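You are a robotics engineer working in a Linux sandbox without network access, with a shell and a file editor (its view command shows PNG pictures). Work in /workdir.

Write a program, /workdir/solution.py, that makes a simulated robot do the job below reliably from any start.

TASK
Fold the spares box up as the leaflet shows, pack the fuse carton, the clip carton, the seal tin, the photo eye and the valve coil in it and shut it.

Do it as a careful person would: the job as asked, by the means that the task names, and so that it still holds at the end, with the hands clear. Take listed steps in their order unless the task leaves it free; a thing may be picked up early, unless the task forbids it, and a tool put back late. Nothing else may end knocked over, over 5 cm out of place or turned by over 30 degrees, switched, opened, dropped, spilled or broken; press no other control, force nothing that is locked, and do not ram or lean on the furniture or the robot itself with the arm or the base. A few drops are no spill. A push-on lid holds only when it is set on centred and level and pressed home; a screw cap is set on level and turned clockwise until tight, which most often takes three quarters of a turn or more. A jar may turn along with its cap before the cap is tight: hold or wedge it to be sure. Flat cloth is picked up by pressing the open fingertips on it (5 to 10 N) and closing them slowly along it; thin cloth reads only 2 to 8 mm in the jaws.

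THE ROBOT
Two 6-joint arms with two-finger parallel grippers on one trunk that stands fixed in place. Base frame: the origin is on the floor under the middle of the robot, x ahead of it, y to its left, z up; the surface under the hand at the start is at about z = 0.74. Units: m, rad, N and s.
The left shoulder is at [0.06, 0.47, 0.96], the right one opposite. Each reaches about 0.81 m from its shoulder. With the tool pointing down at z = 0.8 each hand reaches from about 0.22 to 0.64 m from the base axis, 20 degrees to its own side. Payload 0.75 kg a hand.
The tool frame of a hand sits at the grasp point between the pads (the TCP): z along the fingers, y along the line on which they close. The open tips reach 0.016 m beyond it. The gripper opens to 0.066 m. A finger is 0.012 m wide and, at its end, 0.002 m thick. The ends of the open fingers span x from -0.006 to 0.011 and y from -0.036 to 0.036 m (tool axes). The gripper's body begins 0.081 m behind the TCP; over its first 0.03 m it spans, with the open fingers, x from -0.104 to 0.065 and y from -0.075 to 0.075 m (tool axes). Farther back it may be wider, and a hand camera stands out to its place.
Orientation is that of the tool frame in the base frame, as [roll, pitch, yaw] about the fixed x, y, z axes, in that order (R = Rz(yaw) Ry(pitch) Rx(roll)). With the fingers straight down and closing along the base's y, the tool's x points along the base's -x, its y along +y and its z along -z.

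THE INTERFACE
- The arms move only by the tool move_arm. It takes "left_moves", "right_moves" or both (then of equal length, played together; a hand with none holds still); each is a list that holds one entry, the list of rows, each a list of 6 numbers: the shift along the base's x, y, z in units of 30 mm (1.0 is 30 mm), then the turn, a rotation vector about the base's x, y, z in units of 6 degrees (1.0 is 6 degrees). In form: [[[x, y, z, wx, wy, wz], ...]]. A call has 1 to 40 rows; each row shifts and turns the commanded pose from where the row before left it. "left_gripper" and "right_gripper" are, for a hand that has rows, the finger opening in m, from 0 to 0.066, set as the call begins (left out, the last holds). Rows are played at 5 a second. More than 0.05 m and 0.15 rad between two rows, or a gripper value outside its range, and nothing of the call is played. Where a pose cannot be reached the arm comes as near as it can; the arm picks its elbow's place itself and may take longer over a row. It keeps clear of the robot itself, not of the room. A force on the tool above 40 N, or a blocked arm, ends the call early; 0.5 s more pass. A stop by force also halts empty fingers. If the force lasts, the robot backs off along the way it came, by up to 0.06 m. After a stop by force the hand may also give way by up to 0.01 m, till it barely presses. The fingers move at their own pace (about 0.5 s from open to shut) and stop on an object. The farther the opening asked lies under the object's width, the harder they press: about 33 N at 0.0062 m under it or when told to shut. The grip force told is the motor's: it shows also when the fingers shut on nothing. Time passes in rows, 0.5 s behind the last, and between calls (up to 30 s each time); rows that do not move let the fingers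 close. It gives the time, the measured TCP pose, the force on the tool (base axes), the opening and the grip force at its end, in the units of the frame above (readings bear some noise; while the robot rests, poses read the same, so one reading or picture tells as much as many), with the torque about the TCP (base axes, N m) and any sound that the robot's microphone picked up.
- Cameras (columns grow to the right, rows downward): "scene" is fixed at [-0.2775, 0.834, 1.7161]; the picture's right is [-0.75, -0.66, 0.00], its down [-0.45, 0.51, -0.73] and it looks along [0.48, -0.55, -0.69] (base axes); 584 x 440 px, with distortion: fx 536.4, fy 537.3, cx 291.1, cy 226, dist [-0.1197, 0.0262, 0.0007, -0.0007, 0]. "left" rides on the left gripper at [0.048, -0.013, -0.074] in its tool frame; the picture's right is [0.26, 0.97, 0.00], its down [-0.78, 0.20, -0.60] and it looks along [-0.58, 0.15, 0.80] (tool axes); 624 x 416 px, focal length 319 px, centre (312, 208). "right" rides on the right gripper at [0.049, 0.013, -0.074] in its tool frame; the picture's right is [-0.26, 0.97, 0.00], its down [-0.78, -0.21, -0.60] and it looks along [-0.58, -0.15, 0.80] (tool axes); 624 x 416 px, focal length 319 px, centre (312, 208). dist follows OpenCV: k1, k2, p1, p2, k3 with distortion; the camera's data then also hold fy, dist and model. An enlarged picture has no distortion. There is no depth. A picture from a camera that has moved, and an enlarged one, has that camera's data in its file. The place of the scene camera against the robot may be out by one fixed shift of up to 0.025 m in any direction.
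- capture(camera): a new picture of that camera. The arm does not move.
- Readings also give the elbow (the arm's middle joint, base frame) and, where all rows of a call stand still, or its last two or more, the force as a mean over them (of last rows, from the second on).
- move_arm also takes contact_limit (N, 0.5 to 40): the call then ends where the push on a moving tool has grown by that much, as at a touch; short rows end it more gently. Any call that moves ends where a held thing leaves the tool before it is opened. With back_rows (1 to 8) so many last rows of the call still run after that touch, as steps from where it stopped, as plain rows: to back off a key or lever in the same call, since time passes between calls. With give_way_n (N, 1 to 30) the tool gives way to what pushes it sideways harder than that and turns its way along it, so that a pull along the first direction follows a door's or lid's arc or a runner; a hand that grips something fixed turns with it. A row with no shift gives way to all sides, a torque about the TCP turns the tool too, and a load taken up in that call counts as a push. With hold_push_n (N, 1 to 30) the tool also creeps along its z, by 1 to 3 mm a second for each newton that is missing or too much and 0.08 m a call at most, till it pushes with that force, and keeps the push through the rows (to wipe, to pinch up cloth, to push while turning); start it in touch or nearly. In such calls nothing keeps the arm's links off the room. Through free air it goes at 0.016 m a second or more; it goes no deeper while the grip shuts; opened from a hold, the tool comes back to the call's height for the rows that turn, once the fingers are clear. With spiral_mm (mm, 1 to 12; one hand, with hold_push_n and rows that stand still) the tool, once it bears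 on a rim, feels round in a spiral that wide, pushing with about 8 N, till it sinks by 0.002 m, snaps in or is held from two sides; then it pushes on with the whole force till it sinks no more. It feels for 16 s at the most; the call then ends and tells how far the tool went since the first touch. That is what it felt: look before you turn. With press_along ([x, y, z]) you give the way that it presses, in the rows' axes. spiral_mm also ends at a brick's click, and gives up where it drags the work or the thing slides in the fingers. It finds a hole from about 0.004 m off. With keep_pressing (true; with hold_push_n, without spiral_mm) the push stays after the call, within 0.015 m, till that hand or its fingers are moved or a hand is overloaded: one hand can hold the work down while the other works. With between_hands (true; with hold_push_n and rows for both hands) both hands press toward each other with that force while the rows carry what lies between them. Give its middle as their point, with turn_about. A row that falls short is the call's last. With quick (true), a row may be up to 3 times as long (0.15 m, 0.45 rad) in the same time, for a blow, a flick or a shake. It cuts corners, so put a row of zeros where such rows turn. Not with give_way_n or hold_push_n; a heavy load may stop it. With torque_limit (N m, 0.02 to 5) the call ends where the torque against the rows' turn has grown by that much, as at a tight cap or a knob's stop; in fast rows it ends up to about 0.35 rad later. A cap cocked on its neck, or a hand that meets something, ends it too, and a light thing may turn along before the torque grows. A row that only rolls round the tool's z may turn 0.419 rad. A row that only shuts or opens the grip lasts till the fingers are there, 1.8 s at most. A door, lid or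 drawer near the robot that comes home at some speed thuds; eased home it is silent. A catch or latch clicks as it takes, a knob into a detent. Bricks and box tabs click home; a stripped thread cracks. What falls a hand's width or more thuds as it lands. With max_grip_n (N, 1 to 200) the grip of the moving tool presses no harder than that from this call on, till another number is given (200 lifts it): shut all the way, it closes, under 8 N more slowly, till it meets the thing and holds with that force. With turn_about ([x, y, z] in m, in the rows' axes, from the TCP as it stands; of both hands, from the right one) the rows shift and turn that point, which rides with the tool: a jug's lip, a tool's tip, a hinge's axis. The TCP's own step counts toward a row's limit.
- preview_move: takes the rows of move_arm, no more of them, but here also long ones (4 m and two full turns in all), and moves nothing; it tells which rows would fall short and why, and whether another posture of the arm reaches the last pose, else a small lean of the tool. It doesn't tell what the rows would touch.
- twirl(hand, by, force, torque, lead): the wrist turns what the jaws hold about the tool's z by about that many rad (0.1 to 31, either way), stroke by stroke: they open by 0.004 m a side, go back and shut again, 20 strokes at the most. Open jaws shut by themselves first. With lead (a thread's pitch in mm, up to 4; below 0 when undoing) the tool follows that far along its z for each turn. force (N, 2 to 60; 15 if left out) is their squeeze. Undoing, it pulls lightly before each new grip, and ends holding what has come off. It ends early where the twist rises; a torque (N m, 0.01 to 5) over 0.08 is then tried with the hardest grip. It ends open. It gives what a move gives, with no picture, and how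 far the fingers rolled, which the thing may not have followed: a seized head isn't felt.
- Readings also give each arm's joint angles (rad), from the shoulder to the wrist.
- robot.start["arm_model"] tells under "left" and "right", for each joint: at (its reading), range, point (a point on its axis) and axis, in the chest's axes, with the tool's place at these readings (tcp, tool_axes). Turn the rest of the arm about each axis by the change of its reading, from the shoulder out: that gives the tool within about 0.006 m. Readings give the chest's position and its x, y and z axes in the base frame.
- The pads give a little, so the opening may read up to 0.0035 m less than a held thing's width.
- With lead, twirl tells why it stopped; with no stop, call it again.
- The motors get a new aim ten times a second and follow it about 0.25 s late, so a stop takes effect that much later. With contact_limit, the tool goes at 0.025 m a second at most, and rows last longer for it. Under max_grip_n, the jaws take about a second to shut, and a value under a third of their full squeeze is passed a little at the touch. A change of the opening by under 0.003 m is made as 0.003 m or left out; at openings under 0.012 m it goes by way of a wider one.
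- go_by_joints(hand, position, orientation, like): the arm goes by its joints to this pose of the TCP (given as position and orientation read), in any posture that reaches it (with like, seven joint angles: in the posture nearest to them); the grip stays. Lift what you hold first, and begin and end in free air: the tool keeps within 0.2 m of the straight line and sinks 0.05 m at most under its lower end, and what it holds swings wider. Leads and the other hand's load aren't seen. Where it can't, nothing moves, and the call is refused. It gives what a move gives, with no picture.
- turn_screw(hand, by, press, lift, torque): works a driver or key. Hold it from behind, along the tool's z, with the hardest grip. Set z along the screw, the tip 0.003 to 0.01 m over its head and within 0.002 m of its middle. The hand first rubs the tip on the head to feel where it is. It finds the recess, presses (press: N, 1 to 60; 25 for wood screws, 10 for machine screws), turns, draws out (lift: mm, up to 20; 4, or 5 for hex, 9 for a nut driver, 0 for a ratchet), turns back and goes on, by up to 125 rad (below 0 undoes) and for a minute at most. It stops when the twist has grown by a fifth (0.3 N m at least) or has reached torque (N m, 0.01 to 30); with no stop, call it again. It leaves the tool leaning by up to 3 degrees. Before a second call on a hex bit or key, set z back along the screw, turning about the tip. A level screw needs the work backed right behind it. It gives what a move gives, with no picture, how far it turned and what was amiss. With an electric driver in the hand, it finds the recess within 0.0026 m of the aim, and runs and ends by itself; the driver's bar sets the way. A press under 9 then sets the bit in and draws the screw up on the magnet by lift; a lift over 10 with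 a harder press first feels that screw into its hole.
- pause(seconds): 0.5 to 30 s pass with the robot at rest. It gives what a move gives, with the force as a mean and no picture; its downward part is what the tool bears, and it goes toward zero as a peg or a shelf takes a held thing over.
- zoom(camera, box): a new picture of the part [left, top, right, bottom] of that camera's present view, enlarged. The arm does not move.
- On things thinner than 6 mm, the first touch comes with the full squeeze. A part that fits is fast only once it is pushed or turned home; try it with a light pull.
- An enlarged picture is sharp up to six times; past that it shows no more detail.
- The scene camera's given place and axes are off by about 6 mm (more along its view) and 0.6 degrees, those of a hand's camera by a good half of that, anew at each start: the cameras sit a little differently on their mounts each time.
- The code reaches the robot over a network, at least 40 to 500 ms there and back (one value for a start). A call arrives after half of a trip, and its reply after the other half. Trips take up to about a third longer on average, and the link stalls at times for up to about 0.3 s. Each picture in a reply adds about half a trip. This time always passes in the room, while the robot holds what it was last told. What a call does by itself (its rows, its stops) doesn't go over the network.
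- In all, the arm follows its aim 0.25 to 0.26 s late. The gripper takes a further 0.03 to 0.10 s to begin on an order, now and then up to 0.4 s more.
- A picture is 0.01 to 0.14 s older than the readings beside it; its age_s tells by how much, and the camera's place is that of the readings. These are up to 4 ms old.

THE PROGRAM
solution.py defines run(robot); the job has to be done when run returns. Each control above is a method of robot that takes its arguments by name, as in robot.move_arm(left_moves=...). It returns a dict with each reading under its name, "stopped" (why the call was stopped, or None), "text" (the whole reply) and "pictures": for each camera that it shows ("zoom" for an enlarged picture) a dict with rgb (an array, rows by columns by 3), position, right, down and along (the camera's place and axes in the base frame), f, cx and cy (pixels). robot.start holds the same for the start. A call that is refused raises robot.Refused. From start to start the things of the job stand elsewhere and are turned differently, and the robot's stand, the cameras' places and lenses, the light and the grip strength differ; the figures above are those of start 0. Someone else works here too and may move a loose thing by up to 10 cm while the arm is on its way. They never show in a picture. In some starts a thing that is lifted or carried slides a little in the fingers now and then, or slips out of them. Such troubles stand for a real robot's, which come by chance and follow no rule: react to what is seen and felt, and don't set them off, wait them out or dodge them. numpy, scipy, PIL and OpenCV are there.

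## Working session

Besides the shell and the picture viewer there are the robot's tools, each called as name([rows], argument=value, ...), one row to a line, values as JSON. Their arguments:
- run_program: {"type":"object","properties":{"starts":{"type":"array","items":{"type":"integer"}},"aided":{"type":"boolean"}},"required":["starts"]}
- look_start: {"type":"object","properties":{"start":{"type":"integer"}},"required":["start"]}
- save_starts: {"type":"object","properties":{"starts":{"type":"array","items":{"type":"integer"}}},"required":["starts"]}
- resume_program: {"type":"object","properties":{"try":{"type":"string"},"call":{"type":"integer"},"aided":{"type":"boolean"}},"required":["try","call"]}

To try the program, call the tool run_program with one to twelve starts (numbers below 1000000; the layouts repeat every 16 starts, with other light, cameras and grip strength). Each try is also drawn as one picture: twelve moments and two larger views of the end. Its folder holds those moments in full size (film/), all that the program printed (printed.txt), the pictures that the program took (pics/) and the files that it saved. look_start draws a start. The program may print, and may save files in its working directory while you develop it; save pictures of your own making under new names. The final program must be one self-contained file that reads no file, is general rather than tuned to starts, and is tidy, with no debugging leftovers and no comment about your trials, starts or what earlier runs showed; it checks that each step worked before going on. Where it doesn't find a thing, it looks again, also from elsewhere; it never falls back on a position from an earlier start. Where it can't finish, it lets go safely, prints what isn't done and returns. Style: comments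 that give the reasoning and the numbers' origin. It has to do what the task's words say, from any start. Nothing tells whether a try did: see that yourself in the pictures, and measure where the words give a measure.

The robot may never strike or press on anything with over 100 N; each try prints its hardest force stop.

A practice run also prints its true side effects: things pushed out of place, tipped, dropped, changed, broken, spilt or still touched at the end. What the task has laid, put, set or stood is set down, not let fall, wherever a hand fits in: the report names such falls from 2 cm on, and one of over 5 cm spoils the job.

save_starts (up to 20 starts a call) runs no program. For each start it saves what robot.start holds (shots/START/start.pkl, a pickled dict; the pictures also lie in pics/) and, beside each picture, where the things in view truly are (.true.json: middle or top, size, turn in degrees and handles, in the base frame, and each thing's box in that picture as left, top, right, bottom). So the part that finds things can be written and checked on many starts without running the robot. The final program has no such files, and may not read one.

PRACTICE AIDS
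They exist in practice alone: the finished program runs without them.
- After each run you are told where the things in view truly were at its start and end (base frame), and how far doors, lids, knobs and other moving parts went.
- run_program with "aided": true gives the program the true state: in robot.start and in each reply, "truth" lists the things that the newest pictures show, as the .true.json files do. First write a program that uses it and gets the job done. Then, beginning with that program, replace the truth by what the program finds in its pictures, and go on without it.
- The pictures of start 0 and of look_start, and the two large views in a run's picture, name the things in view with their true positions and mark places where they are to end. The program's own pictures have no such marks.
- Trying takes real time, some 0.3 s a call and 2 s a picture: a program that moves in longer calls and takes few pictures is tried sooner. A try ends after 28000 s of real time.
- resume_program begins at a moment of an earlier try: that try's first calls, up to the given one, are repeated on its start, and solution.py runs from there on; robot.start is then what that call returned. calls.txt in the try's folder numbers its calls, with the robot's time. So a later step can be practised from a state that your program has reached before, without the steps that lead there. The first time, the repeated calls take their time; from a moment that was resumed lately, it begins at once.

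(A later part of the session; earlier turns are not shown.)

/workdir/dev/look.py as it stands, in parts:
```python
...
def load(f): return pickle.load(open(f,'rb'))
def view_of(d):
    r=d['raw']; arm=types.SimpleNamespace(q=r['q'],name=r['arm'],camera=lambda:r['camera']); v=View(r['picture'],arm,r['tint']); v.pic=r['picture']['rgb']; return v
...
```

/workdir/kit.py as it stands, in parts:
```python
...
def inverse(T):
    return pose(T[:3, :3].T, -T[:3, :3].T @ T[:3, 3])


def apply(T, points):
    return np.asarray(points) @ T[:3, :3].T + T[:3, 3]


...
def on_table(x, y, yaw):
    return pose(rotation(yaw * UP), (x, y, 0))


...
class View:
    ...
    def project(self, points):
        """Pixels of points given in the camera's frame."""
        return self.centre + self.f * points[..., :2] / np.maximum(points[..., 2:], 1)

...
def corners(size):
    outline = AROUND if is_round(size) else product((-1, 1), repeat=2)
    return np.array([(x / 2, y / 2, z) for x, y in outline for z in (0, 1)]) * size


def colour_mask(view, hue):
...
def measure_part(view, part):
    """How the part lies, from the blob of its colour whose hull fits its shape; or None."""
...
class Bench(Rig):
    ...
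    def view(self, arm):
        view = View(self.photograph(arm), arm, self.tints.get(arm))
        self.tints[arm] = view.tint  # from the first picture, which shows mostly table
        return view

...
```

run_program(starts=[2], aided=true)

```text
start 2: the program ran to its end; ended at 372 s after 257 calls; force stops 0; side effects: none; picture: runs/060_start2/film.png
truly, at the start (base frame, m): spares box middle [0.397, -0.009, 0.741], turned 2.0 degrees; fuse carton middle [0.383, -0.287, 0.75], turned -97.0 degrees; spares box inside top [0.397, -0.008, 0.743], turned 2.0 degrees; clip carton middle [0.562, 0.375, 0.75], turned 79.0 degrees; seal tin middle [0.538, -0.311, 0.749], turned -177.0 degrees; photo eye middle [0.584, -0.224, 0.75], turned 178.0 degrees; valve coil middle [0.451, 0.382, 0.751], turned 46.0 degrees; spares box left front ear middle [0.279, -0.122, 0.741], turned to -0.0 degrees (shut 90.0, open 0.0); spares box wall top middle [0.403, -0.147, 0.741], turned to -0.0 degrees (shut 90.0, open 0.0); spares box front wall middle [0.402, -0.117, 0.741], turned to -0.0 degrees (shut 90.0, open 0.0); spares box inner wall middle [0.404, -0.177, 0.741], turned to -0.0 degrees (shut 90.0, open 0.0); spares box left back ear middle [0.27, 0.093, 0.741], turned to 0.0 degrees (shut 90.0, open 0.0); spares box left side middle [0.274, -0.014, 0.741], turned to 0.0 degrees (shut 90.0, open 0.0); spares box back wall middle [0.393, 0.099, 0.741], turned to -0.0 degrees (shut 90.0, open 0.0); spares box left lid wing middle [0.276, 0.2, 0.741], turned to 0.0 degrees (shut 90.0, open 0.0); spares box lid middle [0.388, 0.202, 0.741], turned to 0.0 degrees (shut 90.0, open 0.0)
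truly, at the end (base frame, m): spares box middle [0.397, -0.009, 0.741], turned 2.0 degrees; fuse carton middle [0.383, -0.287, 0.75], turned -97.0 degrees; spares box inside top [0.397, -0.008, 0.743], turned 2.0 degrees; clip carton middle [0.562, 0.375, 0.75], turned 79.0 degrees; seal tin middle [0.538, -0.311, 0.749], turned -177.0 degrees; photo eye middle [0.584, -0.224, 0.75], turned 178.0 degrees; valve coil middle [0.451, 0.382, 0.751], turned 46.0 degrees; spares box lid flap middle [0.384, 0.3, 0.741], turned to 0.0 degrees (shut 90.0, open 0.0); spares box left lid wing middle [0.276, 0.2, 0.741], turned to 0.0 degrees (shut 90.0, open 0.0); spares box lid middle [0.388, 0.202, 0.741], turned to 0.0 degrees (shut 90.0, open 0.0); spares box inner wall middle [0.404, -0.177, 0.741], turned to -0.0 degrees (shut 90.0, open 0.0); spares box right lid wing middle [0.5, 0.21, 0.741], turned to 0.0 degrees (shut 90.0, open 0.0); spares box wall top middle [0.403, -0.147, 0.741], turned to -0.0 degrees (shut 90.0, open 0.0); spares box left front ear middle [0.279, -0.122, 0.741], turned to -0.0 degrees (shut 90.0, open 0.0); spares box front wall middle [0.402, -0.117, 0.741], turned to -0.0 degrees (shut 90.0, open 0.0); spares box back wall middle [0.393, 0.099, 0.741], turned to -0.0 degrees (shut 90.0, open 0.0)
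truly, parts that move: spares box left front ear turns from 90 (shut) to 0 (open) degrees: -0 at the start, -0 to -0 on the way, -0 at the end; spares box wall top turns from 90 (shut) to 0 (open) degrees: -0 at the start, -0 to -0 on the way, -0 at the end; spares box front wall turns from 90 (shut) to 0 (open) degrees: -0 at the start, -0 to -0 on the way, -0 at the end; spares box inner wall turns from 90 (shut) to 0 (open) degrees: -0 at the start, -0 to -0 on the way, -0 at the end; spares box left back ear turns from 90 (shut) to 0 (open) degrees: 0 at the start, 0 to 0 on the way, 0 at the end; spares box left side turns from 90 (shut) to 0 (open) degrees: 0 at the start, 0 to 0 on the way, 0 at the end; spares box back wall turns from 90 (shut) to 0 (open) degrees: -0 at the start, -0 to -0 on the way, -0 at the end; spares box left lid wing turns from 90 (shut) to 0 (open) degrees: 0 at the start, 0 to 0 on the way, 0 at the end
FAILED 1 clear the work area the photo eye is not to be found
calls 0:62 total 252
```

```bash
cd /workdir; grep -A1 gauge runs/060_start2/log.txt | cut -c1-400; grep BLANK runs/060_start2/log.txt | awk '{printf "%s ",$4}'; echo; grep PART runs/060_start2/log.txt | head -24
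cat > dev/parts.py <<'E'
"""fit errors of every part in saved views: python dev/parts.py RUN"""
import sys; sys.path.insert(0,'/workdir')
from dev.look import *
import collections
R=collections.defaultdict(list)
for f in sorted(sum([glob.glob('runs/%s*/data/*view.pkl'%r) for r in sys.argv[1:]],[])):
    d=load(f)
    if d['step']=='find the blank': continue
    v=view_of(d)
    for p in PARTS:
        t=d['truth'].get(p.name)
        if not t or t['tilt']>5: continue
        T=on_table(*(1000*np.array(t['centre'][:2])+d['gauge'][:2]),np.radians(t['yaw'])); P=apply(inverse(v.camera)@T,corners(p.size)); u=v.project(P)
        if (u<3).any() or (u>v.size-3).any(): continue
        m=cv2.morphologyEx(colour_mask(v,p.hue).astype(np.uint8),cv2.MORPH_CLOSE,np.ones((3,3))); hull=cv2.convexHull(u.astype(np.float32))
        k=np.zeros_like(m); cv2.fillConvexPoly(k,hull.astype(np.int32),1); n,lab=cv2.connectedComponents(m); ids=np.bincount(lab[k>0],minlength=2)[1:]
        if ids.max()==0: continue
        pts=np.argwhere(lab==1+ids.argmax())[:,::-1].astype(float); sup=(pts@AROUND.T).max(0); px=P[:,2].mean()/v.f
        def mis(x): return ((v.project(apply(inverse(v.camera)@on_table(*x[:3]),corners(p.size)/p.size*x[3:]))@AROUND.T).max(0)-sup)*px
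        x0=np.r_[T[:2,3],np.radians(t['yaw'])]; a=least_squares(lambda x:mis(np.r_[x,p.size]),x0,x_scale=(1,1,.05)); b=least_squares(mis,np.r_[a.x,p.size],x_scale=(1,1,.05,1,1,1))
        ra,rb=np.sqrt(np.mean(a.fun**2)),np.sqrt(np.mean(b.fun**2))
        if rb<1.2: R[p.name].append(np.r_[px,ra,rb,b.x[3:],apply(inverse(T),np.r_[a.x[:2],0])[:2],measure_part(v,p) is not None])
for n,r in R.items(): r=np.array(r); print(n,len(r),'px,rms,rms free,size,offset,found: median',np.median(r,0).round(1),'found',r[:,-1].mean().round(2),'max rms',r[:,1].max().round(1))
E
python dev/parts.py 060
```

```text
gauge [-0.438  4.085  0.001] [array([ 0.006,  0.005, -0.003, -0.046, -0.024, -0.006, -6.577, -0.636, -0.234,  0.003, -0.005, -0.003, -1.546,  1.541, -5.011, -0.001,  0.002,  0.004]), array([-0.011,  0.006, -0.004,  0.046,  0.04 , -0.017,  6.414,  0.623,  1.092,  0.001, -0.   , -0.005, -1.348,  0.89 , -4.566,  0.003,  0.003, -0.003])]
CKPT 1 call 62
0.93 0.51 0.97 0.99 0.95 0.97 0.98 1.00 0.97 0.95 0.98 0.98 0.98 0.97 0.97 1.00 0.99 0.99 
  PART 65 fuse carton [ 384. -283.]  err [ 1.4 -0.5] yaw -1
  PART 68 fuse carton [ 383. -284.]  err [ 0.8 -0.8] yaw -1
  PART 71 clip carton [565. 379.]  err [3.  0.1] yaw 0
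  PART 71 valve coil [448. 383.]  err [-2.7 -2.9] yaw 1
  PART 74 fuse carton [ 383. -284.]  err [ 0.2 -1.4] yaw -1
  PART 77 clip carton [564. 379.]  err [ 2.5 -0.1] yaw -0
  PART 77 valve coil [447. 383.]  err [-3.6 -3.5] yaw 0
  PART 80 seal tin [ 540. -309.]  err [ 2.4 -1.6] yaw 55
  PART 83 fuse carton [ 384. -283.]  err [ 1.2 -0.3] yaw -1
  PART 86 clip carton [565. 379.]  err [ 3.  -0.1] yaw 0
  PART 86 valve coil [448. 383.]  err [-2.8 -3.1] yaw 0
  PART 92 valve coil [448. 383.]  err [-2.2 -3.6] yaw 1
  PART 98 clip carton [563. 379.]  err [ 1.  -0.1] yaw -1
  PART 104 clip carton [564. 378.]  err [ 2.2 -0.8] yaw 1
  PART 107 seal tin [ 538. -308.]  err [ 0.2 -1.6] yaw -87
  PART 110 clip carton [564. 378.]  err [ 2.1 -1.1] yaw 0
  PART 113 seal tin [ 539. -310.]  err [ 1.7 -2.8] yaw -46
  PART 119 fuse carton [ 384. -285.]  err [ 1.2 -1.8] yaw 1
  PART 123 valve coil [448. 383.]  err [-2.9 -3.5] yaw -2
  PART 127 fuse carton [ 383. -283.]  err [ 0.5 -0.4] yaw -1
  PART 130 fuse carton [ 384. -283.]  err [ 1.  -0.3] yaw -0
  PART 133 fuse carton [ 383. -284.]  err [ 0.  -0.7] yaw -0
  PART 136 clip carton [564. 379.]  err [ 2.6 -0.2] yaw 0
  PART 139 clip carton [563. 380.]  err [1.9 0.6] yaw -1
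fuse carton 13 px,rms,rms free,size,offset,found: median [ 1.   1.6  0.3 54.2 34.  17.8  0.3  1.   1. ] found 0.77 max rms 2.1
seal tin 28 px,rms,rms free,size,offset,found: median [ 1.3  2.4  0.5 44.5 44.6 16.1 -1.6  1.5  0. ] found 0.29 max rms 20.1
clip carton 22 px,rms,rms free,size,offset,found: median [ 1.4  1.7  0.4 58.5 37.6 18.3  0.3 -1.8  1. ] found 0.68 max rms 29.7
valve coil 12 px,rms,rms free,size,offset,found: median [ 1.2  1.5  0.6 34.8 28.7 19.3 -4.2  0.   1. ] found 0.83 max rms 2.6
photo eye 5 px,rms,rms free,size,offset,found: median [ 0.9  3.5  0.3 43.5 27.2 12.1 -5.9  1.7  0. ] found 0.0 max rms 12.6
```

```bash
cd /workdir; ls; wc -l src/*.py
```

```text
__pycache__
build.py
dev
kit.py
lib
pics
runs
shots
solution.py
src
start0
  130 src/a_geometry.py
   51 src/b_hand.py
  269 src/c_arm.py
  124 src/d_box.py
  345 src/e_sight.py
  288 src/f_bench.py
  294 src/g_fold.py
  206 src/h_pack.py
  110 src/i_lid.py
   29 src/j_run.py
 1846 total
```

```bash
cd /workdir; cat src/a_geometry.py src/b_hand.py src/c_arm.py
```

```text
"""Fold the spares box as its leaflet shows, pack the five parts and shut it.

Lengths are in millimetres and forces in newtons. Angles are in degrees, but for joint
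angles, rotation vectors and yaws, which are in radians. The work frame is the robot's base
frame lifted to the table top. Poses are 4 x 4 matrices.

The plan follows from how the card and the arms behave:
- A crease keeps only about 0.6 of the angle at which it was held for some seconds. So every
  panel is folded well past square and held there, and then stands by itself.
- The box weighs next to nothing, so one hand pins it while the other folds.
- The arms are read some degrees wrong and their joints stick. The flat blank is a target of
  known size, so the hand cameras first use it to calibrate both arms.
- After every step a hand camera measures the box, and a step that fell short is done again.
"""
from collections import namedtuple
from itertools import count, islice, product

import cv2
import numpy as np
from scipy.ndimage import map_coordinates
from scipy.optimize import least_squares

TABLE_HEIGHT = 740.0
X, Y, UP = np.eye(3)


class Trouble(Exception):
    """A step could not be carried out as planned."""


# --------------------------------------------------------------------------------- geometry

def vec(*values):
    return np.array(values, float)


def sind(angle):
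    return np.sin(np.radians(angle))


def cosd(angle):
    return np.cos(np.radians(angle))


def length(v):
    return np.linalg.norm(v, axis=-1)


def unit(v):
    return np.asarray(v, float) / length(v)[..., None]


def cross(a, b):
    return vec(a[1] * b[2] - a[2] * b[1], a[2] * b[0] - a[0] * b[2], a[0] * b[1] - a[1] * b[0])


def wrapped(angle):
    return (angle + np.pi) % (2 * np.pi) - np.pi


def angle_about(axis, a, b):
    """The turn about the axis that brings a in line with b."""
    return np.arctan2(axis @ cross(a, b), a @ b - (a @ axis) * (b @ axis))


def rotation(v):
    return cv2.Rodrigues(np.asarray(v, float))[0]


def rotation_vector(R):
    return cv2.Rodrigues(np.ascontiguousarray(R))[0].ravel()


def pose(R=np.eye(3), p=0):
    T = np.eye(4)
    T[:3, :3], T[:3, 3] = R, p
    return T


def turn_about(point, v):
    R = rotation(v)
    return pose(R, point - R @ point)


def inverse(T):
    return pose(T[:3, :3].T, -T[:3, :3].T @ T[:3, 3])


def apply(T, points):
    return np.asarray(points) @ T[:3, :3].T + T[:3, 3]


def nudge(v):
    """The pose for a shift and a rotation vector; twist() is its inverse."""
    return pose(rotation(v[3:]), v[:3])


def twist(T):
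    return np.r_[T[:3, 3], rotation_vector(T[:3, :3])]


def difference(A, B):
    """Shift and rotation vector that lead from A to B, in the work frame's axes."""
    return np.r_[B[:3, 3] - A[:3, 3], rotation_vector(B[:3, :3] @ A[:3, :3].T)]


def shifted(T, shift):
    return pose(T[:3, :3], T[:3, 3] + shift)


def lifted(T, height):
    return shifted(T, height * UP)


def backed(T, distance):
    return shifted(T, -distance * T[:3, 2])


def on_table(x, y, yaw):
    return pose(rotation(yaw * UP), (x, y, 0))


def ray(angle):
    """A direction in the y-z plane, turned from y toward z."""
    return vec(0, cosd(angle), sind(angle))


def jacobian(f, x, steps):
    base = f(x)
    return np.stack([(f(x + d) - base) / d.sum() for d in np.diag(steps)], axis=-1)
# ------------------------------------------------------------------------------ hand's shape
# In tool axes, from the data sheet's outline and from what the hand cameras show of the hands.

OPEN = 66.0
TIP = vec(3, 0, 16)  # middle of the fingers' end, which is 10 mm broad
BODY = [((-30, -75, -111), (30, 75, -76)),  # finger rail
        ((30, -32, -105), (65, 32, -66)),  # camera
        ((-110, -28, -140), (-30, 28, -90)),  # bracket opposite the camera
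        ((-35, -38, -225), (35, 38, -100))]  # motor
BODY_POINTS = np.array([p for low, high in BODY for p in product(*np.linspace(low, high, 4).T)])
ROBOT_FRONT = 175.0  # the robot's platform ends at this x


def finger_bounds(back):
    """A finger's section so far behind its end: x from, x to, pad, outer face."""
    return (np.maximum(-28, -2 - 0.42 * back), np.minimum(28, 8 + 0.33 * back),
            0.105 * back, np.minimum(26, 1.5 + 0.51 * back))


def hand_points(T, width):
    back = np.linspace(0, 91, 8)
    x0, x1, pad, outer = finger_bounds(back)
    fingers = [np.c_[x, side * (width / 2 + y), TIP[2] - back]
               for x in (x0, x1) for y in (pad, outer) for side in (1, -1)]
    return apply(T, np.vstack([BODY_POINTS, *fingers]))


def clearance(T, width, points):
    """How far the points stay from a hand at T (below zero: inside it)."""
    p = apply(inverse(T), points)
    x, y, back = p[:, 0], abs(p[:, 1]) - width / 2, TIP[2] - p[:, 2]
    x0, x1, pad, outer = finger_bounds(np.maximum(back, 0))
    gaps = [0.9 * np.max([x0 - x, x - x1, pad - y, y - outer, -back, back - 94], axis=0)]
    gaps += [np.maximum(low - p, p - high).max(axis=1) for low, high in BODY]
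    return np.min(gaps, initial=99)


def tool_axes(z, camera):
    """Tool axes with the fingers along z and the camera on the given side."""
    z = unit(z)
    x = unit(camera - (camera @ z) * z)
    return np.stack([x, cross(z, x), z], axis=1)


def low_corner(R):
    """The part of the fingers' end that meets a level surface first."""
    return TIP + 5 * np.clip(-8 * R[2, 0], -1, 1) * X


def tip_at(point, R):
    return pose(R, point - R @ low_corner(R))
# -------------------------------------------------------------------------------------- arms

JOINTS = [0, 1, 3, 4, 5, 6]  # the third of the seven readings belongs to no joint
# Each joint rests this far (rad) short of its command, held by friction, and gives way to a
# load like a spring (N mm / rad). Both as measured on these arms, from shoulder to wrist.
SLACK = vec(0.0028, 0.0125, 0.0075, 0.004, 0.0055, 0.003)
STIFFNESS = 1000 * vec(62, 285, 240, 90, 125, 10)
REACH = 585.0  # shoulder to wrist; at 606 mm the elbow is straight and steers no more


class Arm:
    """One arm: its kinematics, its calibration and the state of its commands."""

    def __init__(self, start, name):
        self.name = name
        self.side = 1 if name == 'left' else -1
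        model = start['arm_model'][name]
        chest = (1000 * start['chest position'][2] - TABLE_HEIGHT) * UP
        self.home = np.array(model['at'])[JOINTS]
        self.limits = np.array(model['range'])[JOINTS]
        self.points = 1000 * np.array(model['point'])[JOINTS] + chest
        self.axes = unit(np.array(model['axis'])[JOINTS])
        x, _, z = np.array(model['tool_axes'])
        self.home_tool = pose(tool_axes(z, x), 1000 * np.array(model['tcp']) + chest)
        self.shoulder = self.points[1]
        self.read(start)

        tcp = 1000 * np.array(start[name + '_position']) - TABLE_HEIGHT * UP
        roll, pitch, yaw = start[name + '_orientation']
        axes = rotation(yaw * UP) @ rotation(pitch * Y) @ rotation(roll * X)
        lens = start['pictures'][name]
        camera = pose(tool_axes(lens['along'], np.array(lens['right'])),
                      1000 * np.array(lens['position']) - TABLE_HEIGHT * UP)
        self.mount = inverse(pose(axes, tcp)) @ camera
        self.calibrate(np.zeros(18))

        # The robot starts with the order to point straight down.
        self.command = pose(tool_axes(-UP, -X), tcp)
        self.sent = self.solve(self.command)
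        if self.sent is None or abs(self.sent - self.q).max() > 0.1:
            self.command, self.sent = self.chain(self.q)[-1], self.q
        self.aim = self.q  # the readings that the last move was to end at
        self.bias = self.sent - self.q  # sag, learnt as the arm moves
        self.way = np.zeros(6)  # the way each joint went last
        self.load = np.zeros(6)  # the part of the command that makes a push
        self.touch = TIP  # where on the tool that push acts

    def read(self, reply):
        self.q = np.array(reply[self.name + '_joint angles'])[JOINTS]
        self.width = 1000 * reply[self.name + '_gripper_width']
        self.force = np.array(reply[self.name + '_force'])

    def calibrate(self, errors):
        """Errors: six joint offsets, then the twists of the arm's stand and of its camera."""
        self.errors = errors
        self.stand = shifted(turn_about(self.shoulder, errors[9:12]), errors[6:9])
        self.eye = self.mount @ nudge(errors[12:])

    def chain(self, q):
        """What the joints do to each link, and last the tool's pose as the robot reckons it."""
        links = [np.eye(4)]
        for point, axis, turn in zip(self.points, self.axes, q - self.home):
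            links.append(links[-1] @ turn_about(point, axis * turn))
        return links[:6] + [links[6] @ self.home_tool]

    def tool(self, q=None):
        return self.stand @ self.chain((self.q if q is None else q) + self.errors[:6])[-1]

    def aimed(self):
        return self.tool(self.aim)

    def camera(self, q=None):
        return self.tool(q) @ self.eye

    def levers(self, q, point):
        """How a point of the tool moves with each joint."""
        *links, tool = self.chain(q)
        point = apply(tool, point)
        return np.array([cross(link[:3, :3] @ axis, point - apply(link, on_axis))
                         for link, axis, on_axis in zip(links, self.axes, self.points)])

    def span(self, T):
        """Distance from shoulder to wrist; the wrist lies 200 mm behind the TCP."""
        return length(backed(T, 200)[:3, 3] - self.stand[:3, 3] - self.stand[:3, :3] @ self.shoulder)

    def solve(self, T):
        """Joint readings for the pose, with the elbow up and the wrist bent down; or None."""
        move = inverse(self.stand) @ T @ inverse(self.home_tool)
        a, (_, shoulder, elbow, _, wrist, _) = self.axes, self.points
        goal = apply(move, wrist) - shoulder
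        upper, fore = elbow - shoulder, wrist - elbow
        cosine = (goal @ goal - upper @ upper - fore @ fore) / (2 * length(upper) * length(fore))
        if abs(cosine) > 0.999:
            return None
        q = np.zeros(6)
        q[0] = angle_about(a[0], upper + fore, goal)
        bent = angle_about(a[2], upper, fore)
        q[2] = np.sign(bent) * np.arccos(cosine) - bent
        R = rotation(a[0] * q[0])
        q[1] = angle_about(a[1], upper + rotation(a[2] * q[2]) @ fore, R.T @ goal)
        # The last three axes meet in the wrist and make up the rest of the turn.
        rest = (R @ rotation(a[1] * q[1]) @ rotation(a[2] * q[2])).T @ move[:3, :3]
        bent = angle_about(a[4], a[3], a[5])
        q[4] = np.sign(bent) * np.arccos(np.clip(a[3] @ rest @ a[5], -1, 1)) - bent
        R = rotation(a[4] * q[4])
        q[3] = angle_about(a[3], R @ a[5], rest @ a[5])
        q[5] = angle_about(a[5], a[4], (rotation(a[3] * q[3]) @ R).T @ rest @ a[4])
        q = wrapped(q + self.home - self.errors[:6])
        return q if (q > self.limits[:, 0]).all() and (q < self.limits[:, 1]).all() else None

    def ease(self, T):
        """The smallest margin of a pose, in millimetres or degrees; it should be above zero.

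        A wrist that is nearly straight or far rolled may flip over between two rows.
        """
        q = self.solve(T)
        if q is None:
            return -99
        roll, bend, spin = np.degrees(abs(q[3:]))
        return min(REACH - self.span(T), bend - 14, (85 - roll) / 2, (165 - spin) / 2)

    def follow(self, poses):
        path = [self.solve(T) for T in poses]
        if any(q is None for q in path):
            raise Trouble(f'the {self.name} arm cannot reach that far')
        if len(path) > 1 and abs(np.diff(path, axis=0)).max() > np.pi:
            raise Trouble(f'the {self.name} wrist cannot turn that far')
        return path

    def line(self, T, pace=15, start=None):
        """A straight path to T, with at most pace mm and 0.1 rad to a row."""
        A = self.aimed() if start is None else start
        d = difference(A, T)
        rows = int(max(length(d[:3]) / pace, length(d[3:]) / 0.1)) + 1
        return self.follow([pose(rotation(t * d[3:]) @ A[:3, :3], A[:3, 3] + t * d[:3])
                            for t in np.arange(1, rows + 1) / rows])

    def carry(self, q, point):
        """The first three joints alone bring the TCP to the point, so the wrist cannot flip."""
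        q = q.copy()
        for _ in range(6):
            J = self.levers(q, np.zeros(3))[:3]
            q[:3] += np.linalg.solve(J @ J.T + 100 * np.eye(3), J @ (point - self.tool(q)[:3, 3]))
        return q

    def glide(self, start, end):
        """Through free air: the TCP on a straight line, the wrist's joints evenly."""
        a, b = self.tool(start)[:3, 3], self.tool(end)[:3, 3]
        rows = int(max(abs(end - start).max() / 0.14, length(b - a) / 40)) + 1
        return [self.carry(start + t * (end - start), a + t * (b - a)) for t in np.arange(1, rows + 1) / rows]

    def commands(self, path, forces, take_up):
        """Tool poses to order so that the joints really pass the path and push as asked.

        Every joint that is to move is ordered past its goal by its slack. With take_up an
        extra first row only takes up that slack, so that all joints set off together.
        """
        free = self.sent - self.load
        at = self.aim if self.load.any() else self.q
        orders = []
        for k, q in enumerate(path):
            moves = abs(q - at) > 0.0011  # one step of the readings
            self.way = np.where(moves, np.sign(q - at), self.way)
            lead = self.bias + self.way * SLACK
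            if take_up and k == 0:
                orders.append(np.where(moves, at + lead, free) + self.load)
            at, free = np.where(moves, q, at), np.where(moves, q + lead, free)
            self.load = self.levers(q, self.touch) @ forces[min(k, len(forces) - 1)] / STIFFNESS
            orders.append(free + self.load)
        self.sent, self.aim = orders[-1], path[-1]
        return [self.chain(q)[-1] for q in orders]

    def learn_sag(self, before):
        """A joint that has moved sits at the edge of its slack; any other lies within it."""
        lag = self.sent - self.q
        moved = (self.q - before) * self.way > 0.001
        self.bias = np.where(moved, self.bias + 0.7 * (lag - self.way * SLACK - self.bias),
                             np.clip(self.bias, lag - SLACK, lag + SLACK))

    def forget_command(self):
        self.aim = self.sent = self.q
        self.way, self.load = np.zeros(6), np.zeros(6)


class Rig:
    """Both arms, and every call to the robot."""

    def __init__(self, robot):
        self.robot = robot
        self.left, self.right = self.arms = [Arm(robot.start, n) for n in ('left', 'right')]
        self.clicks = 0

    def note(self, reply):
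        for arm in self.arms:
            arm.read(reply)
        self.clicks += str(reply.get('heard', '')).count('click')
        return reply

    def send(self, poses, grip, options):
        """Order the poses, cut into rows under the limits of 50 mm and 0.15 rad.

        Returns why the robot stopped, or None.
        """
        rows = {arm: [] for arm in poses}
        for goals in zip(*poses.values()):
            steps = [difference(arm.command, T) for arm, T in zip(poses, goals)]
            parts = int(max(max(length(d[:3]) / 48, length(d[3:]) / 0.145) for d in steps)) + 1
            for arm, T, d in zip(poses, goals, steps):
                rows[arm] += [(np.r_[d[:3] / 30, np.degrees(d[3:]) / 6] / parts).tolist()] * parts
                arm.command = T
        widths = {arm.name + '_gripper': float(np.clip(w / 1000, 0, 0.066)) for arm, w in grip.items()}
        for k in range(0, max(map(len, rows.values())), 40):
            moves = {arm.name + '_moves': [rows[arm][k:k + 40]] for arm in rows}
            stopped = self.note(self.robot.move_arm(**moves, **widths, **options))['stopped']
            if stopped:
                # After a stop the robot takes the measured poses of both arms as their orders.
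                for arm in self.arms:
                    arm.command = arm.chain(arm.q)[-1]
                return stopped
        return None

    def play(self, paths, grip=None, push=None, take_up=True, learn=True, **options):
        """Move arms along joint paths, one entry to a row.

        grip: openings to set. push: a force for the hand to exert, or one for each row.
        A stop by force is Trouble, unless the hands were told to push.
        """
        rows = max(map(len, paths.values()))
        paths = {arm: list(path) + [path[-1]] * (rows - len(path)) for arm, path in paths.items()}
        before = {arm: arm.q for arm in paths}
        idle = {arm: [arm.command] * 2 for arm in self.arms if arm not in paths}
        orders = {arm: arm.commands(path, np.atleast_2d((push or {}).get(arm, np.zeros(3))), take_up)
                  for arm, path in paths.items()}
        stopped = self.send(orders, grip or {}, options)
        if not stopped:
            for arm in paths:
                if learn and not arm.load.any():
                    arm.learn_sag(before[arm])
            return
        for arm in paths:
            arm.forget_command()
        if idle and self.send(idle, {}, {}):  # a hand that pins the box has to press again
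            for arm in idle:
                arm.forget_command()
        if 'left the tool' in stopped:  # card that slides out of the fingers is no obstacle
            k = np.argmin(sum(abs(np.array(path) - arm.q).sum(axis=1) for arm, path in paths.items()))
            self.play({arm: path[k:] for arm, path in paths.items()}, grip, None, False, learn, **options)
        elif not push:
            raise Trouble('a hand met something')

    def go(self, arm, T, pace=15, width=None, within=None, **options):
        self.play({arm: arm.line(T, pace)}, None if width is None else {arm: width}, **options)
        if within:
            self.settle(arm, within)

    def settle(self, arm, within, tries=3):
        for _ in range(tries):
            if length(difference(arm.tool(), arm.aimed())[:3]) > within:
                self.play({arm: [arm.aim]}, take_up=False)

    def squeeze(self, arm, width, force, **options):
        self.play({arm: [arm.aim]}, {arm: width}, take_up=False, max_grip_n=force, **options)

    def pause(self, seconds):
        self.note(self.robot.pause(seconds=seconds))

    def photograph(self, arm):
        self.pause(0.5)  # the arm follows late, and a picture is older than its readings
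        return self.robot.capture(camera=arm.name)['pictures'][arm.name]
```

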